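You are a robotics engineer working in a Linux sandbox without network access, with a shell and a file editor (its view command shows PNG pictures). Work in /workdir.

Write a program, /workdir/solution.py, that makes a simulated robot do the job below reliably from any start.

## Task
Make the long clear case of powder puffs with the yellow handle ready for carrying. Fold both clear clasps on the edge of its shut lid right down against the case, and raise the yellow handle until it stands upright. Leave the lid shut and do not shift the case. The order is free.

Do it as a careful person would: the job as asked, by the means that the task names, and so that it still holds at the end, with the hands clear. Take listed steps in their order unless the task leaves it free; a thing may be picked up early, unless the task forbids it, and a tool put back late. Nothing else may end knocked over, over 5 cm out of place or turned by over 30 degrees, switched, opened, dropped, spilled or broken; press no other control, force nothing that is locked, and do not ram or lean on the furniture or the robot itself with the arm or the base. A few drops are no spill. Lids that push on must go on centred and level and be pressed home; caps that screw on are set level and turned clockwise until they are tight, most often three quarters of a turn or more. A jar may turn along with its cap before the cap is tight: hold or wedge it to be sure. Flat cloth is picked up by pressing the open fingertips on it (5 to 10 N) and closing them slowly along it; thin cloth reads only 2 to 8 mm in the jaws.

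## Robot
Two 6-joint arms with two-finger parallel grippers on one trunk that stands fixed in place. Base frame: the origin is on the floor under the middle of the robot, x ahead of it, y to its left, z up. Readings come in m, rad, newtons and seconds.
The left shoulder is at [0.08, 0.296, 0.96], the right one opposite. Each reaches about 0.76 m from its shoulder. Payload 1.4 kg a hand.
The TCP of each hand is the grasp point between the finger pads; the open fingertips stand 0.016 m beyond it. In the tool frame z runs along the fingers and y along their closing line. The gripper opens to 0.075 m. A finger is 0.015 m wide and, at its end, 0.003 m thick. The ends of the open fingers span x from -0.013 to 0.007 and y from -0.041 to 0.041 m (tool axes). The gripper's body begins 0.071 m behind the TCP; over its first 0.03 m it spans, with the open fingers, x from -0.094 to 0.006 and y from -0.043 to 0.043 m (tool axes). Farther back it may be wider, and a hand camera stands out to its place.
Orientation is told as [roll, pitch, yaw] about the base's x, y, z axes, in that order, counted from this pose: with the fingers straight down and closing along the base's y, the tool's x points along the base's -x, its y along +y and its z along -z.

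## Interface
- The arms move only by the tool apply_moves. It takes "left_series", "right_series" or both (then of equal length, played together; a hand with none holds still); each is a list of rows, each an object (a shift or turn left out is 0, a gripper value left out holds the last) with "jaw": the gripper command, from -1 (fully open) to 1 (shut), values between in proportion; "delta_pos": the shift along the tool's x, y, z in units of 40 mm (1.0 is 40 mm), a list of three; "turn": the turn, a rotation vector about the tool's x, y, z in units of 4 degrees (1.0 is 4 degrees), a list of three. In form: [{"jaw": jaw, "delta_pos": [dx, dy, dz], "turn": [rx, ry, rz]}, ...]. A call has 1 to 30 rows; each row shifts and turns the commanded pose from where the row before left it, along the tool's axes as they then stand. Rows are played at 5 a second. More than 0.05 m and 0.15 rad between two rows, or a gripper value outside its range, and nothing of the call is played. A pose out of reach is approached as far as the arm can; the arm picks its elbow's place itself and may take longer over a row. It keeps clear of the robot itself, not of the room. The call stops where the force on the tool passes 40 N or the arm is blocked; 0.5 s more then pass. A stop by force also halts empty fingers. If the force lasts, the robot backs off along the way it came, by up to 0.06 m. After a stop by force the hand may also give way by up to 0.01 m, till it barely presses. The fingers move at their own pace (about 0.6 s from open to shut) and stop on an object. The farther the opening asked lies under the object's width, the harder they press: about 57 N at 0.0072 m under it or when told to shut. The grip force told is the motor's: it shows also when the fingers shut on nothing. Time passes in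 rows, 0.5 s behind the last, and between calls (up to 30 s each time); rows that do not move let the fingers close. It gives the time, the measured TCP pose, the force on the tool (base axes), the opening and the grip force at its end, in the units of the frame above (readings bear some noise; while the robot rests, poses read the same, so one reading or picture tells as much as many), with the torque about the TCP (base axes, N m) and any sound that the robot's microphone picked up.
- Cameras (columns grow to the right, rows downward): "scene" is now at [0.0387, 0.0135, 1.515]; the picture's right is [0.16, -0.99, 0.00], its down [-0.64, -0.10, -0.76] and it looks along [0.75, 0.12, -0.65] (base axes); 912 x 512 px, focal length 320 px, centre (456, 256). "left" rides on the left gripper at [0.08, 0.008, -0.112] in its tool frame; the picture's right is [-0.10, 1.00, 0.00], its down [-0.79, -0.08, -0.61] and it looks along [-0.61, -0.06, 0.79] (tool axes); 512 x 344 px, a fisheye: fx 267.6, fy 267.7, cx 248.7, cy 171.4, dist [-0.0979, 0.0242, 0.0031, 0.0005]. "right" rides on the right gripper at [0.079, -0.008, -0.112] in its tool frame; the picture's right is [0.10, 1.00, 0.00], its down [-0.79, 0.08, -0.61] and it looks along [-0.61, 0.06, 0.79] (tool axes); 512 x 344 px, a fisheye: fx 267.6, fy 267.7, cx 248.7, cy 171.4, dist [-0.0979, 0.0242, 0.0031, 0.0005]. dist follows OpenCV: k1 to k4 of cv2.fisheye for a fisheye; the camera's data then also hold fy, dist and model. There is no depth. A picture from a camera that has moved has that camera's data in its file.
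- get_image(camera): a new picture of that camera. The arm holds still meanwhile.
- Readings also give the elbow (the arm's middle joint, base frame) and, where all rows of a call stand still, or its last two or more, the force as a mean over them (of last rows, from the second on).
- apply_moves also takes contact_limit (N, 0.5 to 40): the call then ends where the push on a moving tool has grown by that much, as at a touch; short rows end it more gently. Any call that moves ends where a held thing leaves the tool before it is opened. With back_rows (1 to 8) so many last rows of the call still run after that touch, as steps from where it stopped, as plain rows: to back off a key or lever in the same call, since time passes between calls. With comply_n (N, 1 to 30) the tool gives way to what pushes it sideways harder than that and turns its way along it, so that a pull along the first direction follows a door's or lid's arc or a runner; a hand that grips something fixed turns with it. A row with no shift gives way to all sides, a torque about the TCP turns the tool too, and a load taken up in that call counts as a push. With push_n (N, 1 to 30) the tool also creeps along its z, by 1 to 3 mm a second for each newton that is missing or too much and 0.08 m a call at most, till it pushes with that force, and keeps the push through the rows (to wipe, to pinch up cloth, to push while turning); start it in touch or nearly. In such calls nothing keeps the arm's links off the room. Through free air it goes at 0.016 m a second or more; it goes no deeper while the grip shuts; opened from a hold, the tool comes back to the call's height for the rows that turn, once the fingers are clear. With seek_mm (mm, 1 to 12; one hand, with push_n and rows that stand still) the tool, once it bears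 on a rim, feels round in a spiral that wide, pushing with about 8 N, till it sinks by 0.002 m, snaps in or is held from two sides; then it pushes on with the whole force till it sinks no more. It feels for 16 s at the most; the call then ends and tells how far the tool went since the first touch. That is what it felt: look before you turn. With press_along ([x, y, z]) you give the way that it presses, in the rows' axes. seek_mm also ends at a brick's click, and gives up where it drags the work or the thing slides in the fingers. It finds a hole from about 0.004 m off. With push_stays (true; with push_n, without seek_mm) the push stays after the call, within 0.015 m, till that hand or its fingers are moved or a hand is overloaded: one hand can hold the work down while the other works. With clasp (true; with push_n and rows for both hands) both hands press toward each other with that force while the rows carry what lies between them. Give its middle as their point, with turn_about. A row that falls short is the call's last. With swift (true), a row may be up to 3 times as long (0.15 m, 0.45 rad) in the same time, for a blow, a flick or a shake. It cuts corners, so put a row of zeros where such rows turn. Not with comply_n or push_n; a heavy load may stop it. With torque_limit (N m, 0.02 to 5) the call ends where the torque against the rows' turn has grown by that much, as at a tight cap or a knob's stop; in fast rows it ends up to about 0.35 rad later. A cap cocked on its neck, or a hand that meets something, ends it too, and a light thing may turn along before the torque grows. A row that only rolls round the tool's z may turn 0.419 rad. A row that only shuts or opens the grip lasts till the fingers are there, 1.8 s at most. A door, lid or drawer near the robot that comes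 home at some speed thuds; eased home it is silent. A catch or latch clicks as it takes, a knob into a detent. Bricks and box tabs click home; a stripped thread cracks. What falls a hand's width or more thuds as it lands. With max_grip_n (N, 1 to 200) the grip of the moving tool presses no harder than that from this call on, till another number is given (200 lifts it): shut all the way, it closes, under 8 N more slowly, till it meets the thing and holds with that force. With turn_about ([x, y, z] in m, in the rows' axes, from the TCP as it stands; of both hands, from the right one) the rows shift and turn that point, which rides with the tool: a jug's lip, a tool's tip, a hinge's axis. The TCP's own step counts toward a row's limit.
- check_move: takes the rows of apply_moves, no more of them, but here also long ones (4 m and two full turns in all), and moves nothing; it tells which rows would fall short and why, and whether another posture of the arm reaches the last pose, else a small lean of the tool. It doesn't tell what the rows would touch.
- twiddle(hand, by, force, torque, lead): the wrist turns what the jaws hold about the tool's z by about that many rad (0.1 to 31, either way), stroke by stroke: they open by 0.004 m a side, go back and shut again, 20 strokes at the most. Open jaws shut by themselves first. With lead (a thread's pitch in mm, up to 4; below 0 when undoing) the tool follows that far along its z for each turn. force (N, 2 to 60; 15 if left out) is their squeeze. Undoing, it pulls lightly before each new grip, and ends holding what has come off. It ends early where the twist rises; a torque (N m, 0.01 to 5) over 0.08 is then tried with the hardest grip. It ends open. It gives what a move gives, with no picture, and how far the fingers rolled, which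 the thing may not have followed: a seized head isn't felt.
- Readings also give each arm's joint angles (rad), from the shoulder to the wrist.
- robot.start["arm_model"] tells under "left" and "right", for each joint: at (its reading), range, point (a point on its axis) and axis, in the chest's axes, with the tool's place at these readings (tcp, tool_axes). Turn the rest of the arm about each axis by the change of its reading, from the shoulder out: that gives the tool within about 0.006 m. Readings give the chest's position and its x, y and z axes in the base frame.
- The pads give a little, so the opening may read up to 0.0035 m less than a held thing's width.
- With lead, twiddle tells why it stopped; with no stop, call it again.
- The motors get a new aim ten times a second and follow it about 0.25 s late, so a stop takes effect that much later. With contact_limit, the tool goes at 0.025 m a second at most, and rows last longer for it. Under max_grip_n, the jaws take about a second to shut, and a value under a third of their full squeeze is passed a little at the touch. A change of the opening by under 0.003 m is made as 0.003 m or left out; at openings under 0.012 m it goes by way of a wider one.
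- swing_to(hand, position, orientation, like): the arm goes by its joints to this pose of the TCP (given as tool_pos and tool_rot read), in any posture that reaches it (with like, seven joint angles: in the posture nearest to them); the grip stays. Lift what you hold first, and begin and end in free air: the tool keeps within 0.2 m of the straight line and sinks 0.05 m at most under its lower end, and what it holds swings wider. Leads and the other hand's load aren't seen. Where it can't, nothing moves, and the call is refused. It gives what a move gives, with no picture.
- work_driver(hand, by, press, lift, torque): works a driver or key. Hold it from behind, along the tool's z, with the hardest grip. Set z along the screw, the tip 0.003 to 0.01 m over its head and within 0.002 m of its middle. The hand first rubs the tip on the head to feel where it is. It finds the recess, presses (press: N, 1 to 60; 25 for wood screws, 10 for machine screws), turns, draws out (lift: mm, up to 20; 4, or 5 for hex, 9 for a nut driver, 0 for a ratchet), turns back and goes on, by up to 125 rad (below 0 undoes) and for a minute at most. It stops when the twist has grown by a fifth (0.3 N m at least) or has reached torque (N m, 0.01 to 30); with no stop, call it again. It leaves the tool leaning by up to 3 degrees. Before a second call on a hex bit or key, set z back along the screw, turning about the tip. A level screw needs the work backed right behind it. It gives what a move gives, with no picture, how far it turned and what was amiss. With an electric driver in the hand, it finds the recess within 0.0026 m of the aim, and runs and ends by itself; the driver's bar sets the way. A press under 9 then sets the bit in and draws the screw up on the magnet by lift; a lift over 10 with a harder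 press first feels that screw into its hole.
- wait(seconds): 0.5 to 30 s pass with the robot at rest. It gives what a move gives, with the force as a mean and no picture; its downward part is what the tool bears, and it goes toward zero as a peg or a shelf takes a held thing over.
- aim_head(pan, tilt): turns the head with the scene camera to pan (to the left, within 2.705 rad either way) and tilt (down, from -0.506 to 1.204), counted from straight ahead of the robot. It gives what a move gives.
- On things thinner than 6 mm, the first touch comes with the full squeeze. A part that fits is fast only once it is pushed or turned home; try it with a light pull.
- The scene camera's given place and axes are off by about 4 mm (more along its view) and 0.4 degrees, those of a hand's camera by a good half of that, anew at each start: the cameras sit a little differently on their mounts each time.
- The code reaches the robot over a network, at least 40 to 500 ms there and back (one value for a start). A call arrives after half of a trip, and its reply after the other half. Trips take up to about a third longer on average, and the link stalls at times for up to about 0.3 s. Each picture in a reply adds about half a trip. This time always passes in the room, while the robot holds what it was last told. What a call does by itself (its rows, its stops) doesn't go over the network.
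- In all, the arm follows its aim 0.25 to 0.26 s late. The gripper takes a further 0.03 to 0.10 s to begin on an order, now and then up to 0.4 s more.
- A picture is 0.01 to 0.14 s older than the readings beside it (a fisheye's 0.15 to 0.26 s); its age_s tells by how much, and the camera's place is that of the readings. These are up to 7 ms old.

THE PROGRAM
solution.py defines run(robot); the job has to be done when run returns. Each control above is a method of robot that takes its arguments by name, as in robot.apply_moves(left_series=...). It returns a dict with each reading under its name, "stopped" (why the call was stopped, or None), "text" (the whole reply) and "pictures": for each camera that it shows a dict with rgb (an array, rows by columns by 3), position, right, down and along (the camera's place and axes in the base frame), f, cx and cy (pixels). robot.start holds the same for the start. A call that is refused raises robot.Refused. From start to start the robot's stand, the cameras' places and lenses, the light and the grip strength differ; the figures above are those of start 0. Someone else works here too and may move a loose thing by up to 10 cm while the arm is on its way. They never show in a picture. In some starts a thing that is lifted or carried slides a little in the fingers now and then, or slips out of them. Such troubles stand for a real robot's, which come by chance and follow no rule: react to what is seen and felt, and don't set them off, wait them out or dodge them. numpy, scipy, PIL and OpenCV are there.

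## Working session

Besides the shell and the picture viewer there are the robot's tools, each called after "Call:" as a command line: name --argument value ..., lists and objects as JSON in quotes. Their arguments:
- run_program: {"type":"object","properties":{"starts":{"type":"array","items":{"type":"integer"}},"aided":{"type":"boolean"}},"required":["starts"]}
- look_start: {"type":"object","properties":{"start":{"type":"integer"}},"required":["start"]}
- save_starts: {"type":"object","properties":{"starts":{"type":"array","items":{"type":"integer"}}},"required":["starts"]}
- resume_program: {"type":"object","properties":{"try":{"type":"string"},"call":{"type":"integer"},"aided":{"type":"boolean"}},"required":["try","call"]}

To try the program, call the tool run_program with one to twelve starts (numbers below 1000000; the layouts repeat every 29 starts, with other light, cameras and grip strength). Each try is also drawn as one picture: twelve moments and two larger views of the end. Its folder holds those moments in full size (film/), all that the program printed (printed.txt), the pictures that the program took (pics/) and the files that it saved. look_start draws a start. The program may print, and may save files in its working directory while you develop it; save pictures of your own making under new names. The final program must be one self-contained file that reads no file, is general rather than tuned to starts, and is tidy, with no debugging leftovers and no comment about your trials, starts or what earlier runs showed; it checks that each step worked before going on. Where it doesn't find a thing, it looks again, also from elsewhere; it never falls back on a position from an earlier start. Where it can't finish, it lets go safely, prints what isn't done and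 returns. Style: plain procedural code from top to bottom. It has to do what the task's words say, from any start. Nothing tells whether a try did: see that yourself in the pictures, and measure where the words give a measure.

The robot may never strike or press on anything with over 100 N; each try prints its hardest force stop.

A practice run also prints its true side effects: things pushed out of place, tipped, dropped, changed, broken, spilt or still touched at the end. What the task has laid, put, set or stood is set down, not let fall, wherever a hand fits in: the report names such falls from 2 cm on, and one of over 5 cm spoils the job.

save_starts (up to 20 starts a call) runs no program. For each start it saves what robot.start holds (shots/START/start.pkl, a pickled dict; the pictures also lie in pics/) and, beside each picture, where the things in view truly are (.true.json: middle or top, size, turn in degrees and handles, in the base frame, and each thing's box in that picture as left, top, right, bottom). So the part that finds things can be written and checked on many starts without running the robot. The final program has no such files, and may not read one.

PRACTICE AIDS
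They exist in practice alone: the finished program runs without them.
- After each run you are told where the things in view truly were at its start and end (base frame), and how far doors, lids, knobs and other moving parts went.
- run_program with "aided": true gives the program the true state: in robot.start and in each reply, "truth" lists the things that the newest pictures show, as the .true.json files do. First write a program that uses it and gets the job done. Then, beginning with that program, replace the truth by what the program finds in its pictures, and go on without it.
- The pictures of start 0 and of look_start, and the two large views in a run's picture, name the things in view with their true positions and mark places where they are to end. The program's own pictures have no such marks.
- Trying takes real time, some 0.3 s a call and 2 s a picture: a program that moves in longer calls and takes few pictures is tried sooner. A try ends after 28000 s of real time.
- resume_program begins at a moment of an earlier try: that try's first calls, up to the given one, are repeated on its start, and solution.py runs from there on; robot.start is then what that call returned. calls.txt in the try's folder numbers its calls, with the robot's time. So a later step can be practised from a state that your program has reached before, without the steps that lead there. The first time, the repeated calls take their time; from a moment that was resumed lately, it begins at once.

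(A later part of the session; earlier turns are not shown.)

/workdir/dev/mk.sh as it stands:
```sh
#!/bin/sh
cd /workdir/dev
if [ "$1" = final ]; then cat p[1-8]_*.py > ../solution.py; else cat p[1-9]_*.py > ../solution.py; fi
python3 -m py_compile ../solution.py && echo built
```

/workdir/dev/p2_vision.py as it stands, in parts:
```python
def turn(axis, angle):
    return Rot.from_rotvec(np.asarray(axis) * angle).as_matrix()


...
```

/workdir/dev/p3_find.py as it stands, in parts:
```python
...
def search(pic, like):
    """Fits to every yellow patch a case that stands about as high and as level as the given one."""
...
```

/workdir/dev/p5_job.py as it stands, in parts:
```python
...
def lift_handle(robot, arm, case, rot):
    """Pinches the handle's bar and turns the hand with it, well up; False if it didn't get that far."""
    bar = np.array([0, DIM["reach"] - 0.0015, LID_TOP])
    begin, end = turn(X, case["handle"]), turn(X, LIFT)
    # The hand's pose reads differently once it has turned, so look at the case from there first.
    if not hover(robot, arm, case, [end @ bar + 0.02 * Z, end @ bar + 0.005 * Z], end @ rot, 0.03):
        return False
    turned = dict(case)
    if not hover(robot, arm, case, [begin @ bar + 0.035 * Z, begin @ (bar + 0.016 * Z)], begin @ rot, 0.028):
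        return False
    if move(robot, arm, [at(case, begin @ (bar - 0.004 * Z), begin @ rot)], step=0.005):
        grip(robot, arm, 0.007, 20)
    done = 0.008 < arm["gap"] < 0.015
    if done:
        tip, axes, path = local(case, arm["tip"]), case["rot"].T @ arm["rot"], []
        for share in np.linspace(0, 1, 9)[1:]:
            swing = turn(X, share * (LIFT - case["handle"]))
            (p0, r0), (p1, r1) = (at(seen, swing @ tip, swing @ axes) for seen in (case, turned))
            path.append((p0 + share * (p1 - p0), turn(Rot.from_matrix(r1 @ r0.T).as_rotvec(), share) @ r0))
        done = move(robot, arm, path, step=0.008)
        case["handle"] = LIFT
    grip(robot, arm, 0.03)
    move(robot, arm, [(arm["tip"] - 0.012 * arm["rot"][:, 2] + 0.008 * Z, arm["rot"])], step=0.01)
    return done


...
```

Call:
run_program --starts '[5,22,1,17,19,24]' --aided true

```text
start 5: the program ran to its end; ended at 123 s after 68 calls; force stops 0; side effects: none; picture: runs/030_start5/film.png
truly, at the start (base frame, m): left clasp middle [0.317, -0.326, 0.817], turned to 74.8 degrees (shut 0.0, open 100.0); right clasp middle [0.317, -0.474, 0.817], turned to 74.8 degrees (shut 0.0, open 100.0); carry handle middle [0.409, -0.4, 0.829], turned to -0.0 degrees (shut 0.0, open 90.0); puff case lid middle [0.38, -0.4, 0.822], turned to -0.0 degrees (shut 0.0, open 184.0); powder puff middle [0.372, -0.35, 0.777]; powder puff middle [0.377, -0.341, 0.78]; powder puff middle [0.371, -0.325, 0.777]; powder puff middle [0.372, -0.371, 0.777]; powder puff middle [0.377, -0.308, 0.78]; powder puff middle [0.376, -0.333, 0.776]; powder puff middle [0.38, -0.363, 0.778]; powder puff middle [0.372, -0.291, 0.778]; powder puff middle [0.377, -0.299, 0.779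]; powder puff middle [0.374, -0.394, 0.777]; powder puff middle [0.382, -0.386, 0.779]; stained powder puff middle [0.372, -0.279, 0.779]
truly, at the end (base frame, m): left clasp middle [0.327, -0.327, 0.807], turned to -0.0 degrees (shut 0.0, open 100.0); right clasp middle [0.33, -0.475, 0.807], turned to -0.0 degrees (shut 0.0, open 100.0); carry handle middle [0.386, -0.4, 0.858], turned to 88.0 degrees (shut 0.0, open 90.0); puff case lid middle [0.385, -0.4, 0.822], turned to -0.0 degrees (shut 0.0, open 184.0); powder puff middle [0.376, -0.371, 0.777]; powder puff middle [0.375, -0.35, 0.777]; powder puff middle [0.381, -0.341, 0.78]; powder puff middle [0.379, -0.395, 0.777]; powder puff middle [0.386, -0.386, 0.779]; powder puff middle [0.384, -0.362, 0.778]; powder puff middle [0.375, -0.325, 0.777]; powder puff middle [0.38, -0.421, 0.778]; powder puff middle [0.38, -0.333, 0.776]; powder puff middle [0.378, -0.411, 0.775]; powder puff middle [0.376, -0.43, 0.777]; powder puff middle [0.38, -0.308, 0.78]
truly, parts that move: left clasp turns from 0 (shut) to 100 (open) degrees: 74.8 at the start, -0 to 74.8 on the way, -0 at the end; right clasp turns from 0 (shut) to 100 (open) degrees: 74.8 at the start, -0 to 74.8 on the way, -0 at the end; carry handle turns from 0 (shut) to 90 (open) degrees: -0 at the start, -0 to 88 on the way, 88 at the end; puff case lid turns from 0 (shut) to 184 (open) degrees: -0 at the start, -0 to -0 on the way, -0 at the end
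Both clasps clicked shut and the handle stands upright.

start 22: the program ran to its end; ended at 143 s after 72 calls; force stops 0; side effects: none; picture: runs/030_start22/film.png
truly, at the start (base frame, m): left clasp middle [0.384, 0.065, 0.817], turned to 74.8 degrees (shut 0.0, open 100.0); carry handle middle [0.501, 0.077, 0.829], turned to -0.0 degrees (shut 0.0, open 90.0); stained powder puff middle [0.39, 0.136, 0.779]; powder puff middle [0.398, 0.128, 0.778]; powder puff middle [0.407, 0.125, 0.779]; powder puff middle [0.413, 0.12, 0.78]; powder puff middle [0.421, 0.104, 0.777]; powder puff middle [0.431, 0.101, 0.776]; powder puff middle [0.437, 0.096, 0.78]; puff case lid middle [0.481, 0.057, 0.822], turned to -0.0 degrees (shut 0.0, open 184.0); powder puff middle [0.44, 0.086, 0.777]; powder puff middle [0.455, 0.084, 0.778]; powder puff middle [0.455, 0.071, 0.777]; powder puff middle [0.473, 0.068, 0.779]; powder puff middle [0.473, 0.057, 0.777]; puff case middle [0.479, 0.055, 0.779], turned -45.0 degrees
truly, at the end (base frame, m): left clasp middle [0.392, 0.072, 0.807], turned to -0.0 degrees (shut 0.0, open 100.0); right clasp middle [0.498, -0.032, 0.807], turned to -0.0 degrees (shut 0.0, open 100.0); carry handle middle [0.484, 0.059, 0.858], turned to 91.0 degrees (shut 0.0, open 90.0); stained powder puff middle [0.393, 0.139, 0.779]; powder puff middle [0.401, 0.131, 0.778]; powder puff middle [0.411, 0.128, 0.779]; powder puff middle [0.417, 0.123, 0.78]; powder puff middle [0.425, 0.107, 0.777]; powder puff middle [0.434, 0.104, 0.776]; powder puff middle [0.44, 0.099, 0.78]; powder puff middle [0.443, 0.089, 0.777]; powder puff middle [0.458, 0.086, 0.778]; locking flap middle [0.658, 0.421, 0.893], turned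 to -0.0 degrees (shut 0.0, open 100.0); powder puff middle [0.458, 0.075, 0.777]; puff case lid middle [0.485, 0.06, 0.822], turned to -0.0 degrees (shut 0.0, open 184.0); powder puff middle [0.475, 0.07, 0.779]
truly, parts that move: left clasp turns from 0 (shut) to 100 (open) degrees: 74.8 at the start, -0 to 74.8 on the way, -0 at the end; carry handle turns from 0 (shut) to 90 (open) degrees: -0 at the start, -0 to 91 on the way, 91 at the end; puff case lid turns from 0 (shut) to 184 (open) degrees: -0 at the start, -0 to 0.1 on the way, -0 at the end; right clasp turns from 0 (shut) to 100 (open) degrees: 74.8 at the start, -0 to 74.8 on the way, -0 at the end; powder compact lid turns from 0 (shut) to 125 (open) degrees: 110 at the start, 110 to 110 on the way, 110 at the end; locking flap turns from 0 (shut) to 100 (open) degrees: -0 at the start, -0 to -0 on the way, -0 at the end
Both clasps clicked shut and the handle stands upright.

start 1: the program ran to its end; ended at 147 s after 74 calls; force stops 0; side effects: none; picture: runs/030_start1/film.png
truly, at the start (base frame, m): left clasp middle [0.42, 0.029, 0.817], turned to 74.8 degrees (shut 0.0, open 100.0); right clasp middle [0.524, -0.075, 0.817], turned to 74.8 degrees (shut 0.0, open 100.0); carry handle middle [0.537, 0.042, 0.829], turned to -0.0 degrees (shut 0.0, open 90.0); stained powder puff middle [0.425, 0.101, 0.779]; powder puff middle [0.433, 0.093, 0.778]; powder puff middle [0.443, 0.09, 0.779]; powder puff middle [0.449, 0.085, 0.78]; powder puff middle [0.457, 0.068, 0.777]; powder puff middle [0.466, 0.066, 0.776]; powder puff middle [0.472, 0.061, 0.78]; powder puff middle [0.475, 0.051, 0.777]; powder puff middle [0.49, 0.048, 0.778]; puff case lid middle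 [0.516, 0.021, 0.822], turned to -0.0 degrees (shut 0.0, open 184.0); powder puff middle [0.49, 0.036, 0.777]; powder puff middle [0.508, 0.033, 0.779]; powder puff middle [0.508, 0.021, 0.777]
truly, at the end (base frame, m): left clasp middle [0.431, 0.036, 0.807], turned to -0.0 degrees (shut 0.0, open 100.0); right clasp middle [0.536, -0.069, 0.807], turned to -0.0 degrees (shut 0.0, open 100.0); carry handle middle [0.524, 0.024, 0.858], turned to 88.9 degrees (shut 0.0, open 90.0); powder compact lid middle [0.208, 0.579, 0.799], turned to 110.0 degrees (shut 0.0, open 125.0); powder compact middle [0.162, 0.545, 0.756], turned -53.0 degrees; stained powder puff middle [0.432, 0.103, 0.779]; powder puff middle [0.44, 0.095, 0.778]; powder puff middle [0.45, 0.092, 0.779]; powder puff middle [0.456, 0.087, 0.78]; powder puff middle [0.464, 0.071, 0.777]; powder puff middle [0.473, 0.068, 0.776]; powder puff middle [0.48, 0.063, 0.78]; powder puff middle [0.482, 0.053, 0.777]; locking flap middle [0.693, 0.385, 0.893], turned to -0.0 degrees (shut 0.0, open 100.0)
truly, parts that move: left clasp turns from 0 (shut) to 100 (open) degrees: 74.8 at the start, -0 to 74.8 on the way, -0 at the end; right clasp turns from 0 (shut) to 100 (open) degrees: 74.8 at the start, -0 to 74.8 on the way, -0 at the end; carry handle turns from 0 (shut) to 90 (open) degrees: -0 at the start, -0 to 88.9 on the way, 88.9 at the end; puff case lid turns from 0 (shut) to 184 (open) degrees: -0 at the start, -0 to 0.1 on the way, -0 at the end; powder compact lid turns from 0 (shut) to 125 (open) degrees: 110 at the start, 110 to 110 on the way, 110 at the end; locking flap turns from 0 (shut) to 100 (open) degrees: -0 at the start, -0 to -0 on the way, -0 at the end
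Both clasps clicked shut and the handle stands upright.

start 17: the program ran to its end; ended at 137 s after 68 calls; force stops 0; side effects: none; picture: runs/030_start17/film.png
truly, at the start (base frame, m): left clasp middle [0.42, 0.029, 0.817], turned to 74.8 degrees (shut 0.0, open 100.0); carry handle middle [0.537, 0.042, 0.829], turned to -0.0 degrees (shut 0.0, open 90.0); stained powder puff middle [0.425, 0.101, 0.779]; powder puff middle [0.433, 0.092, 0.778]; powder puff middle [0.443, 0.09, 0.779]; powder puff middle [0.449, 0.084, 0.78]; powder puff middle [0.457, 0.068, 0.777]; powder puff middle [0.466, 0.066, 0.776]; powder puff middle [0.472, 0.061, 0.78]; powder puff middle [0.475, 0.051, 0.777]; powder puff middle [0.49, 0.048, 0.778]; puff case lid middle [0.516, 0.021, 0.822], turned to -0.0 degrees (shut 0.0, open 184.0); powder puff middle [0.49, 0.036, 0.777]; powder puff middle [0.508, 0.032, 0.779]; powder puff middle [0.508, 0.021, 0.777]; puff case middle [0.514, 0.019, 0.779], turned -45.0 degrees
truly, at the end (base frame, m): left clasp middle [0.426, 0.037, 0.807], turned to -0.0 degrees (shut 0.0, open 100.0); right clasp middle [0.531, -0.067, 0.807], turned to -0.0 degrees (shut 0.0, open 100.0); carry handle middle [0.519, 0.025, 0.858], turned to 88.6 degrees (shut 0.0, open 90.0); powder compact lid middle [0.208, 0.579, 0.799], turned to 110.0 degrees (shut 0.0, open 125.0); powder compact middle [0.163, 0.544, 0.756], turned -53.0 degrees; stained powder puff middle [0.426, 0.104, 0.779]; powder puff middle [0.435, 0.095, 0.778]; powder puff middle [0.444, 0.093, 0.779]; powder puff middle [0.45, 0.088, 0.78]; powder puff middle [0.458, 0.071, 0.777]; powder puff middle [0.468, 0.069, 0.776]; powder puff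 middle [0.474, 0.064, 0.78]; powder puff middle [0.477, 0.054, 0.777]; locking flap middle [0.693, 0.385, 0.893], turned to -0.0 degrees (shut 0.0, open 100.0)
truly, parts that move: left clasp turns from 0 (shut) to 100 (open) degrees: 74.8 at the start, -0 to 74.8 on the way, -0 at the end; carry handle turns from 0 (shut) to 90 (open) degrees: -0 at the start, -0 to 88.6 on the way, 88.6 at the end; puff case lid turns from 0 (shut) to 184 (open) degrees: -0 at the start, -0 to 0.1 on the way, -0 at the end; powder compact lid turns from 0 (shut) to 125 (open) degrees: 110 at the start, 110 to 110 on the way, 110 at the end; right clasp turns from 0 (shut) to 100 (open) degrees: 74.8 at the start, -0 to 74.8 on the way, -0 at the end; locking flap turns from 0 (shut) to 100 (open) degrees: -0 at the start, -0 to -0 on the way, -0 at the end
Both clasps clicked shut and the handle stands upright.

start 19: the program ran to its end; ended at 135 s after 68 calls; force stops 0; side effects: none; picture: runs/030_start19/film.png
truly, at the start (base frame, m): carry handle middle [0.572, 0.077, 0.829], turned to -0.0 degrees (shut 0.0, open 90.0); stained powder puff middle [0.46, 0.136, 0.779]; powder puff middle [0.469, 0.128, 0.778]; powder puff middle [0.478, 0.125, 0.779]; powder puff middle [0.484, 0.12, 0.78]; powder puff middle [0.492, 0.104, 0.777]; powder puff middle [0.501, 0.101, 0.776]; powder puff middle [0.508, 0.096, 0.78]; powder puff middle [0.51, 0.086, 0.777]; puff case lid middle [0.552, 0.057, 0.822], turned to -0.0 degrees (shut 0.0, open 184.0); powder puff middle [0.525, 0.083, 0.778]; powder puff middle [0.525, 0.071, 0.777]; powder puff middle [0.543, 0.068, 0.779]; powder puff middle [0.543, 0.056, 0.777]; powder puff middle [0.566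, 0.028, 0.777]; powder puff middle [0.554, 0.044, 0.775]
truly, at the end (base frame, m): left clasp middle [0.464, 0.071, 0.807], turned to -0.0 degrees (shut 0.0, open 100.0); right clasp middle [0.569, -0.033, 0.807], turned to -0.0 degrees (shut 0.0, open 100.0); carry handle middle [0.557, 0.06, 0.858], turned to 88.6 degrees (shut 0.0, open 90.0); powder compact lid middle [0.243, 0.614, 0.799], turned to 110.0 degrees (shut 0.0, open 125.0); powder compact middle [0.198, 0.58, 0.756], turned -53.0 degrees; stained powder puff middle [0.464, 0.138, 0.779]; powder puff middle [0.472, 0.129, 0.778]; powder puff middle [0.482, 0.127, 0.779]; powder puff middle [0.488, 0.122, 0.78]; powder puff middle [0.496, 0.106, 0.777]; swatch tile middle [0.078, 0.658, 0.753], turned -41.0 degrees; powder puff middle [0.505, 0.103, 0.776]; powder puff middle [0.512, 0.098, 0.78]; powder puff middle [0.514, 0.088, 0.777]
truly, parts that move: carry handle turns from 0 (shut) to 90 (open) degrees: -0 at the start, -0 to 88.6 on the way, 88.6 at the end; puff case lid turns from 0 (shut) to 184 (open) degrees: -0 at the start, -0 to -0 on the way, -0 at the end; powder compact lid turns from 0 (shut) to 125 (open) degrees: 110 at the start, 110 to 110 on the way, 110 at the end; left clasp turns from 0 (shut) to 100 (open) degrees: 74.8 at the start, -0 to 74.8 on the way, -0 at the end; right clasp turns from 0 (shut) to 100 (open) degrees: 74.8 at the start, -0 to 74.8 on the way, -0 at the end
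Both clasps clicked shut and the handle stands upright.

start 24: the program ran to its end; ended at 139 s after 63 calls; force stops 0; side effects: none; picture: runs/030_start24/film.png
truly, at the start (base frame, m): left clasp middle [0.455, 0.065, 0.817], turned to 74.8 degrees (shut 0.0, open 100.0); carry handle middle [0.572, 0.077, 0.829], turned to -0.0 degrees (shut 0.0, open 90.0); stained powder puff middle [0.46, 0.136, 0.779]; powder puff middle [0.468, 0.128, 0.778]; powder puff middle [0.478, 0.125, 0.779]; powder puff middle [0.484, 0.12, 0.78]; powder puff middle [0.492, 0.104, 0.777]; powder puff middle [0.501, 0.101, 0.776]; powder puff middle [0.508, 0.096, 0.78]; powder puff middle [0.51, 0.086, 0.777]; puff case lid middle [0.552, 0.057, 0.822], turned to -0.0 degrees (shut 0.0, open 184.0); powder puff middle [0.525, 0.084, 0.778]; powder puff middle [0.525, 0.071, 0.777]; powder puff middle [0.543, 0.068, 0.779]; powder puff middle [0.543, 0.057, 0.777]; puff case middle [0.55, 0.055, 0.779], turned -45.0 degrees
truly, at the end (base frame, m): left clasp middle [0.47, 0.07, 0.807], turned to -0.0 degrees (shut 0.0, open 100.0); right clasp middle [0.576, -0.033, 0.807], turned to -0.0 degrees (shut 0.0, open 100.0); carry handle middle [0.563, 0.06, 0.858], turned to 87.2 degrees (shut 0.0, open 90.0); powder compact lid middle [0.243, 0.614, 0.799], turned to 110.0 degrees (shut 0.0, open 125.0); powder compact middle [0.198, 0.58, 0.756], turned -53.0 degrees; stained powder puff middle [0.469, 0.137, 0.779]; powder puff middle [0.478, 0.129, 0.778]; powder puff middle [0.487, 0.127, 0.779]; powder puff middle [0.494, 0.122, 0.78]; powder puff middle [0.502, 0.105, 0.777]; powder puff middle [0.511, 0.103, 0.776]; powder puff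 middle [0.518, 0.098, 0.78]; powder puff middle [0.52, 0.088, 0.777]
truly, parts that move: left clasp turns from 0 (shut) to 100 (open) degrees: 74.8 at the start, -0 to 74.8 on the way, -0 at the end; carry handle turns from 0 (shut) to 90 (open) degrees: -0 at the start, -0 to 87.2 on the way, 87.2 at the end; puff case lid turns from 0 (shut) to 184 (open) degrees: -0 at the start, -0 to -0 on the way, -0 at the end; powder compact lid turns from 0 (shut) to 125 (open) degrees: 110 at the start, 110 to 110 on the way, 110 at the end; right clasp turns from 0 (shut) to 100 (open) degrees: 74.8 at the start, -0 to 74.8 on the way, -0 at the end
Both clasps clicked shut and the handle stands upright.
```

```bash
cd /workdir/dev; cat sh.py; python3 sh.py 030; python3 sh.py 029
```

```text
import sys, glob, re, numpy as np
# where the case moved, by step
for run in sys.argv[1:]:
  for f in sorted(glob.glob('/workdir/runs/%s*/trace.txt' % run), key=lambda f: (f.split('/')[-2][:3], int(f.split('/')[-2].split('start')[1]))):
    last = np.zeros(3); out = []
    for l in open(f):
        m = re.search(r'case \[ *(\S+) +(\S+) +\S+ *\] (\S+)', l)
        if not m or 'LOOK' in l: continue
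        p = np.array([float(x) for x in m.groups()]); w = re.search(r't *\d+ [lr] (\S+)', l).group(1)
        if np.linalg.norm((p-last)[:2]) > 1.6: out.append('%s:%s(%.0f,%.0f)' % (l.split()[0], w.replace('squeeze', 'sq').replace('<<genexp', '').replace('<shut_cl', '').replace('<lift_ha', 'H'), *(p-last)[:2]))
        last = p
    print(f.split('/')[-2], *out, '=>', last)
030_start1 56:gripH(1,2) 57:moveH(3,2) => [3.5 6.4 0. ]
030_start5 17:move(0,2) => [0.  5.  1.1]
030_start17 55:moveH(-1,1) => [-1.4  4.2  0.4]
030_start19 => [1.4 4.2 0.4]
030_start22 54:moveH(1,2) => [0.7 4.9 0.4]
030_start24 33:grip<sq(-1,2) 54:moveH(6,4) => [5.7 8.5 0.8]
029_start0 16:grip<sq(0,3) 17:press<sq(1,-2) 56:moveH(4,3) => [3.5 7.8 1.2]
029_start8 61:gripH(1,1) 62:moveH(4,1) => [4.9 4.9 1.2]
029_start10 57:moveH(3,1) => [3.5 4.9 0.8]
029_start12 57:moveH(6,2) => [7.1 5.7 1.2]
```

```bash
cd /workdir; cut -c1-230 runs/030_start24/trace.txt | tail -32
```

```text
 32 t 72 r grip<squeeze    tip [ 69.  -36.  -31.5] off [-0.5  0.1 -4.6] F [-3. -6. 21.] gap 63.0 G30 | case [0.7 2.1 0. ] 0.4 H -0 C [-0.   8.6] L -0 E149,107
 33 t 74 r grip<squeeze    tip [ 69.4 -33.2 -30.7] off [-0.1  2.9 -3.7] F [-1. -3. 21.] gap 60.7 G42 | case [0.  4.2 1. ] 0.4 H -0 C [-0. -0.] L -0 heard: click E150,100
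 34 t 76 r press<squeeze   tip [ 70.3 -36.3 -36.4] off [ 0.8 -0.1 -9.4] F [-2. -5. 22.] gap 58.5 G41 | case [0.  2.8 0. ] 0.4 H -0 C [-0. -0.] L -0 E169,99
 35 t 78 r grip<squeeze    tip [ 69.9 -35.9 -35.3] off [ 0.4  0.3 -8.3] F [-2. -3. 23.] gap 59.0 G13 | case [0.  2.8 0. ] 0.4 H -0 C [-0. -0.] L -0 E170,100
 36 t 80 r press<squeeze   tip [ 72.  -28.9 -25.5] off [2.5 7.3 1.5] F [-2. -6.  7.] gap 58.7 G12 | case [0.7 3.5 0. ] 0.4 H -0 C [-0. -0.] L -0 E58,26
 37 t 82 r grip<squeeze    tip [ 72.1 -28.5 -26. ] off [2.6 7.6 1. ] F [-1. -4.  7.] gap 61.5 G2 | case [0.7 3.5 0. ] 0.4 H -0 C [-0. -0.] L -0 E57,27
 38 t 84 r press<squeeze   tip [ 71.5 -27.5 -23.8] off [2.  8.7 3.2] F [-2. -4.  1.] gap 61.2 G0 | case [0.7 3.5 0. ] 0.4 H -0 C [-0. -0.] L -0
 39 t 85 r grip<squeeze    tip [ 70.5 -29.8 -25.5] off [1.  6.4 1.5] F [-1. -4.  2.] gap 68.3 G0 | case [0.7 3.5 0. ] 0.4 H -0 C [-0. -0.] L -0
 40 t 87 r move<shut_cl    tip [ 69.4 -49.3  35.1] off [-0.1 -0.1 -2.9] F [-0.  0. -2.] gap 68.3 G0 | case [0.  2.8 0. ] 0.4 H -0 C [-0. -0.] L -0
 41 t 93 r move<park       tip [  88.8 -516.   150. ] off [ 0.  -0.7  2.6] F [2. 1. 2.] gap 75.0 G0 | case [0.  2.8 0. ] 0.4 H -0 C [-0. -0.] L -0
 42 t 96 l move<settle     tip [-101.5   -1.    78.1] off [-1.5 -1.  -1.9] F [-1. -1. -0.] gap 75.0 G0 | case [0.  2.8 0. ] 0.4 H -0 C [-0. -0.] L -0
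 43   LOOK survey<raise_h  tip [-103.3   -5.6   76.5] ok sup 47 mis 0.46 H -0 err [-2.6 -4.7  1.4] [ 1.3 -0.5  3.3] | case [0.  2.8 0. ] 0.4 H -0 C [-0. -0.] L -0
 44 t100 l move<settle     tip [-1.8 23.1 44.5] off [-1.8 -0.8 -0.9] F [-4. -1.  2.] gap 30.5 G0 | case [0.  2.8 0. ] 0.4 H -0 C [-0. -0.] L -0
 45   LOOK lift_ha<raise_h tip [-3.6 15.2 44.6] ok sup 38 mis 0.45 H -0 err [-5.5 -6.   3.1] [ 2.1 -1.4  3.5] | case [0.  2.8 0. ] 0.4 H -0 C [-0. -0.] L -0
 46 t102 l move<settle     tip [ 1.9 23.2 29. ] off [ 1.9 -0.7 -1.4] F [-7. -2.  1.] gap 30.5 G0 | case [0.  2.8 0. ] 0.4 H -0 C [-0. -0.] L -0
 47   LOOK lift_ha<raise_h tip [ 4.9 22.9 26.1] ok sup 40 mis 0.46 H -1 err [-2.5 -5.4  0.5] [-0.2 -1.9  0.7] | case [0.  2.8 0. ] 0.4 H -0 C [-0. -0.] L -0
 48 t105 l move<settle     tip [ 0.9 35.1 31.4] off [0.9 0.6 1.7] F [-3. -2. -0.] gap 27.5 G0 | case [0.  2.8 0. ] 0.4 H -0 C [-0. -0.] L -0
 49   LOOK lift_ha<raise_h tip [ 3.4 36.9 29.1] ok sup 37 mis 0.53 H -1 err [-0.3 -3.5 -2. ] [ 1.  -2.1  3.4] | case [0.  2.8 0. ] 0.4 H -0 C [-0. -0.] L -0
 50 t107 l move<settle     tip [-1.3 35.1 11.5] off [-1.3  0.5  0.8] F [1. 0. 2.] gap 27.5 G0 | case [0.  2.8 0. ] 0.4 H -0 C [-0. -0.] L -0
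 51   LOOK lift_ha<raise_h tip [ 2.4 34.1  9.5] ok sup 39 mis 0.49 H -1 err [ 4.1 -4.5 -4.1] [ 0.1 -1.1  2.3] | case [0.  2.8 0. ] 0.4 H -0 C [-0. -0.] L -0
 52 t110 l move<lift_ha    tip [ 0.1 36.  -8.2] off [0.1 1.6 1.1] F [ 0. -1. -1.] gap 27.5 G0 | case [0.  2.8 0. ] 0.4 H -0 C [-0. -0.] L -0
 53 t112 l grip<lift_ha    tip [ 0.5 35.7 -8.1] off [0.5 1.2 1.2] F [3. 3. 0.] gap 11.0 G24 | case [0.  4.2 0. ] 0.4 H 0 C [-0. -0.] L 0
 54 t116 l move<lift_ha    tip [ 7.8 27.1 20.8] off [ 0.6 -0.7  0.3] F [-0.  0.  2.] gap 11.0 G24 | case [5.7 8.5 0. ] 0.8 H 55 C [-0. -0.] L -0
 55 t118 l grip<lift_ha    tip [ 7.4 26.9 19.8] off [ 0.2 -0.9 -0.7] F [ 0. -0.  2.] gap 30.0 G0 | case [5.7 8.5 0. ] 0.8 H 55 C [-0. -0.] L -0
 56 t119 l move<lift_ha    tip [ 1.2 17.9 32.7] off [ 1.1 -0.9 -0.6] F [ 4.  2. -2.] gap 30.0 G0 | case [5.7 8.5 0. ] 0.8 H 55 C [-0. -0.] L -0
 57 t122 l move<settle     tip [ 0.1 10.2 54.8] off [ 0.1  0.2 -0.2] F [-5. -3. -1.] gap 60.0 G0 | case [5.7 8.5 0. ] 0.8 H 55 C [-0. -0.] L -0
 58   LOOK raise_h         tip [-6.1  6.6 56.2] ok sup 40 mis 0.43 H 54 err [ 3.6 -2.8 -2.8] [-0.1 -0.1  1.7] | case [5.7 8.5 0. ] 0.8 H 55 C [-0. -0.] L -0
 59 t128 l move<push_ha    tip [  0.1 -26.5  28.6] off [ 0.1  0.5 -1.4] F [ 5.  2. -1.] gap 60.0 G0 | case [5.7 8.5 0. ] 0.8 H 87 C [-0. -0.] L -0
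 60 t130 l move<push_ha    tip [  0.7 -10.3  29.6] off [ 0.7 -0.3 -0.4] F [-6. -2. -1.] gap 60.0 G0 | case [5.7 8.5 0. ] 0.8 H 87 C [-0. -0.] L -0
 61 t132 l move<settle     tip [ 0.7  8.6 53.5] off [ 0.7 -1.4 -1.5] F [-6. -2. -1.] gap 60.0 G0 | case [5.7 8.5 0. ] 0.8 H 87 C [-0. -0.] L -0
 62   LOOK raise_h         tip [ 1.3  7.8 53.6] ok sup 39 mis 0.30 H 87 err [ 4.2 -3.3 -2.6] [-0.1 -0.   1.8] | case [5.7 8.5 0. ] 0.8 H 87 C [-0. -0.] L -0
 63 t139 l move<park       tip [-429.4   -3.6  161.2] off [-0.4  0.2  3.2] F [2. 2. 1.] gap 75.0 G0 | case [5.7 8.5 0. ] 0.8 H 87 C [-0. -0.] L -0
```

```bash
cd /workdir/dev; cat > lf.py <<'EOF'
import sys, glob, re, numpy as np
from scipy.spatial.transform import Rotation as Rot
def nums(s): return np.array([float(x) for x in s.split()])
rows=[]
for run in sys.argv[1:]:
  for f in sorted(glob.glob('/workdir/runs/%s*/trace.txt' % run)):
    L=[l for l in open(f) if 'LOOK' not in l]
    for i,l in enumerate(L):
        if 'grip<lift_ha' in l and i+1<len(L) and 'move<lift_ha' in L[i+1] and 8<float(re.search(r'gap (\S+)',l).group(1))<15:
            g=lambda l:(nums(re.search(r'tip \[(.*?)\]',l).group(1)), nums(re.search(r'case \[(.*?)\]',l).group(1)), float(re.search(r' H (\S+)',l).group(1)))
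            try: (t_,c_,h_),(t0,c0,h0),(t1,c1,h1)=g(L[i-1]),g(l),g(L[i+1])
            except Exception: continue
            nom=Rot.from_rotvec([np.radians(55),0,0]).apply(t0)
            d=t1-nom; s=c1-c0
            print(f.split('/')[-2].ljust(12), re.search(r't *\d+ ([lr])',l).group(1), 'grip',np.round(c0-c_,1)[:2],'delta',np.round(d,1),'shift',np.round(s,1),'need',np.round(d-s,1)[:2],'H',h1)
            rows.append(np.r_[d,s])
R=np.array(rows)
for k in (0,1): print('axis',k,'fit shift = a*delta+b',np.polyfit(R[:,k],R[:,3+k],1).round(2),'sd shift',R[:,3+k].std().round(1),'mean',R[:,3+k].mean().round(1),'need mean/sd',(R[:,k]-R[:,3+k]).mean().round(1),(R[:,k]-R[:,3+k]).std().round(1))
EOF
python3 lf.py 024 025 026 027 028 029 030
```

```text
024_start22  l grip [0.7 2.1] delta [ 2.3 -7.  -0.4] shift [2.8 1.4 0. ] need [-0.5 -8.4] H 56.0
024_start5   r grip [0. 1.] delta [-3.2  1.3 -7.7] shift [-1. -2.  0.] need [-2.2  3.3] H 55.0
024_start7   l grip [0.7 2.2] delta [ 5.8 -1.3 -5. ] shift [0.7 2.1 0. ] need [ 5.1 -3.4] H 56.0
024_start8   l grip [0.7 2.1] delta [ 6.6  1.  -6. ] shift [5. 5. 0.] need [ 1.6 -4. ] H 54.0
025_start0   l grip [-1.4  1.5] delta [-0.4 -5.   6.1] shift [1.4 1.4 0. ] need [-1.8 -6.4] H 56.0
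025_start1   l grip [ 0.  -1.4] delta [ -7.3 -14.3   1.3] shift [-0.7  0.7  0. ] need [ -6.6 -15. ] H 57.0
025_start2   l grip [0. 0.] delta [ 1.  -2.9 -1.1] shift [0.7 3.6 0. ] need [ 0.3 -6.5] H 56.0
025_start3   l grip [0. 0.] delta [ 2.2 -8.6  3.9] shift [3.5 2.1 0. ] need [ -1.3 -10.7] H 56.0
025_start5   r grip [ 0. -1.] delta [-1.2 -0.4 -4.8] shift [1. 0. 0.] need [-2.2 -0.4] H 56.0
025_start7   l grip [1.4 1.4] delta [ 7.5  2.6 -4.4] shift [3.5 5.  0. ] need [ 4.  -2.4] H 54.0
026_start0   l grip [0.7 2.2] delta [ 3.6 -3.5  4.1] shift [3.6 3.5 0. ] need [ 0. -7.] H 55.0
026_start2   l grip [-0.7 -0.7] delta [ 1.1 -6.2  0.4] shift [1.4 0.  0. ] need [-0.3 -6.2] H 56.0
026_start3   l grip [ 0.7 -0.7] delta [-0.1 -8.7  5.1] shift [0.7 2.1 0. ] need [ -0.8 -10.8] H 56.0
026_start4   l grip [-0.7  0.7] delta [ -8.1 -12.9   4.2] shift [-0.7 -0.7  0. ] need [ -7.4 -12.2] H 57.0
027_start10  l grip [0. 0.] delta [ 3.7  1.8 -1.3] shift [2.1 4.9 0. ] need [ 1.6 -3.1] H 54.0
027_start11  l grip [0.  1.4] delta [ 0.4 -5.  -1.7] shift [2.1 0.8 0. ] need [-1.7 -5.8] H 57.0
027_start12  l grip [0.  1.4] delta [ 6.4 -5.4 -2.2] shift [6.4 2.1 0. ] need [ 0.  -7.5] H 56.0
027_start13  l grip [0.7 0.7] delta [-6.4 -9.2  1. ] shift [ 0.  -1.4  0. ] need [-6.4 -7.8] H 57.0
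027_start14  l grip [ 0.  -1.4] delta [ 5.9  2.3 -2.4] shift [3.5 3.6 0. ] need [ 2.4 -1.3] H 54.0
027_start15  l grip [0. 0.] delta [ 0.9 -2.9  1.1] shift [1.4 0.  0. ] need [-0.5 -2.9] H 56.0
027_start16  l grip [0. 0.] delta [-0.2 -4.3  0.8] shift [0.7 0.7 0. ] need [-0.9 -5. ] H 56.0
027_start9   l grip [ 0.7 -2.1] delta [ 4.4  0.9 -2.3] shift [4.2 2.8 0. ] need [ 0.2 -1.9] H 55.0
029_start0   l grip [0.  1.4] delta [ 2.  -4.6  5.7] shift [4.2 2.9 0. ] need [-2.2 -7.5] H 56.0
029_start10  l grip [0. 0.] delta [ 4.7 -1.6 -0.3] shift [2.8 1.4 0. ] need [ 1.9 -3. ] H 56.0
029_start12  l grip [0.7 0.7] delta [ 6.6 -5.3 -1. ] shift [6.4 2.2 0. ] need [ 0.2 -7.5] H 56.0
029_start8   l grip [1.4 1.4] delta [ 4.6 -3.7 -3.8] shift [3.5 0.7 0. ] need [ 1.1 -4.4] H 56.0
030_start1   l grip [0.7 2.1] delta [ -1.2 -14.9  -0.4] shift [2.8 1.5 0. ] need [ -4.  -16.4] H 54.0
030_start17  l grip [-0.7  0.7] delta [-2.4 -4.8 -1. ] shift [-1.4  1.4  0. ] need [-1.  -6.2] H 56.0
030_start19  l grip [0.  1.4] delta [-0.2 -4.7  3. ] shift [0.7 0.7 0. ] need [-0.9 -5.4] H 58.0
030_start22  l grip [0.  1.4] delta [-0.5 -5.9  1. ] shift [0.7 2.1 0. ] need [-1.2 -8. ] H 56.0
030_start24  l grip [0.  1.4] delta [ 7.3 -0.  -3.8] shift [5.7 4.3 0. ] need [ 1.6 -4.3] H 55.0
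030_start5   r grip [ 0. -1.] delta [-2.  -1.7 -5. ] shift [ 0. -1.  0.] need [-2.  -0.7] H 57.0
axis 0 fit shift = a*delta+b [0.42 1.55] sd shift 2.1 mean 2.1 need mean/sd -0.7 2.7
axis 1 fit shift = a*delta+b [0.16 2.37] sd shift 1.8 mean 1.7 need mean/sd -5.9 4.1
```

```bash
cd /workdir/dev; python3 - <<'EOF'
s=open('p5_job.py').read()
old="""            path.append((p0 + share * (p1 - p0), turn(Rot.from_matrix(r1 @ r0.T).as_rotvec(), share) @ r0))
"""
new="""            # The camera judges depth less well, and the pull tends to drag the case away and toward its hinge.
            change = case["rot"] @ ((p1 - p0) @ case["rot"] * [0.6, 1, 1] - [0.0025 * rot[0, 2], 0.0035, 0])
            path.append((p0 + share * change, turn(Rot.from_matrix(r1 @ r0.T).as_rotvec(), share) @ r0))
"""
assert old in s
open('p5_job.py','w').write(s.replace(old,new))
EOF
./mk.sh; cat sm.py
```

```text
built
import sys, glob, re
for run in sys.argv[1:]:
  for f in sorted(glob.glob('/workdir/runs/%s*/trace.txt' % run), key=lambda f: (f.split('/')[-2][:3], int(f.split('/')[-2].split('start')[1]))):
    L = [re.sub(r' E-?\d+,-?\d+$', '', l) for l in open(f).read().split('\n')]; out = []; prev = None
    for l in L:
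        if 'LOOK' in l:
            m = re.search(r'(ok|FAILED) sup (\d+)', l); out.append(('' if m.group(1) == 'ok' else 'X') + m.group(2) + ('/H' + re.search(r'mis \S+ H (\S+)', l).group(1) if 'raise_h' in l.split('tip')[0].split('<')[0] else ''))
        elif 'click' in l: out.append('click@G%s%s' % (re.search(r' G(\d+)', l).group(1), '(swing)' if ' press<' in l else ''))
        elif 'Traceback' in l: out.append('CRASH')
        elif re.search(r'L -?\d+ \S', l) or ('| case' not in l and re.search(r'G\d+ +\S', l)): out.append('[' + re.sub(r'.*(L -?\d+|G\d+) ', '', l)[:60] + ']')
    sh = [float(re.search(r'case \[ *(\S+) +(\S+)', l).group(2)) for l in L if '| case' in l]
    last = [l for l in L if '| case' in l]
    print(f.split('/')[-2], ' '.join(out), '|', re.sub(' +', ' ', last[-1].split('|')[1][:70]) if last else '', 'max %.1f' % max(sh) if sh else '')
```

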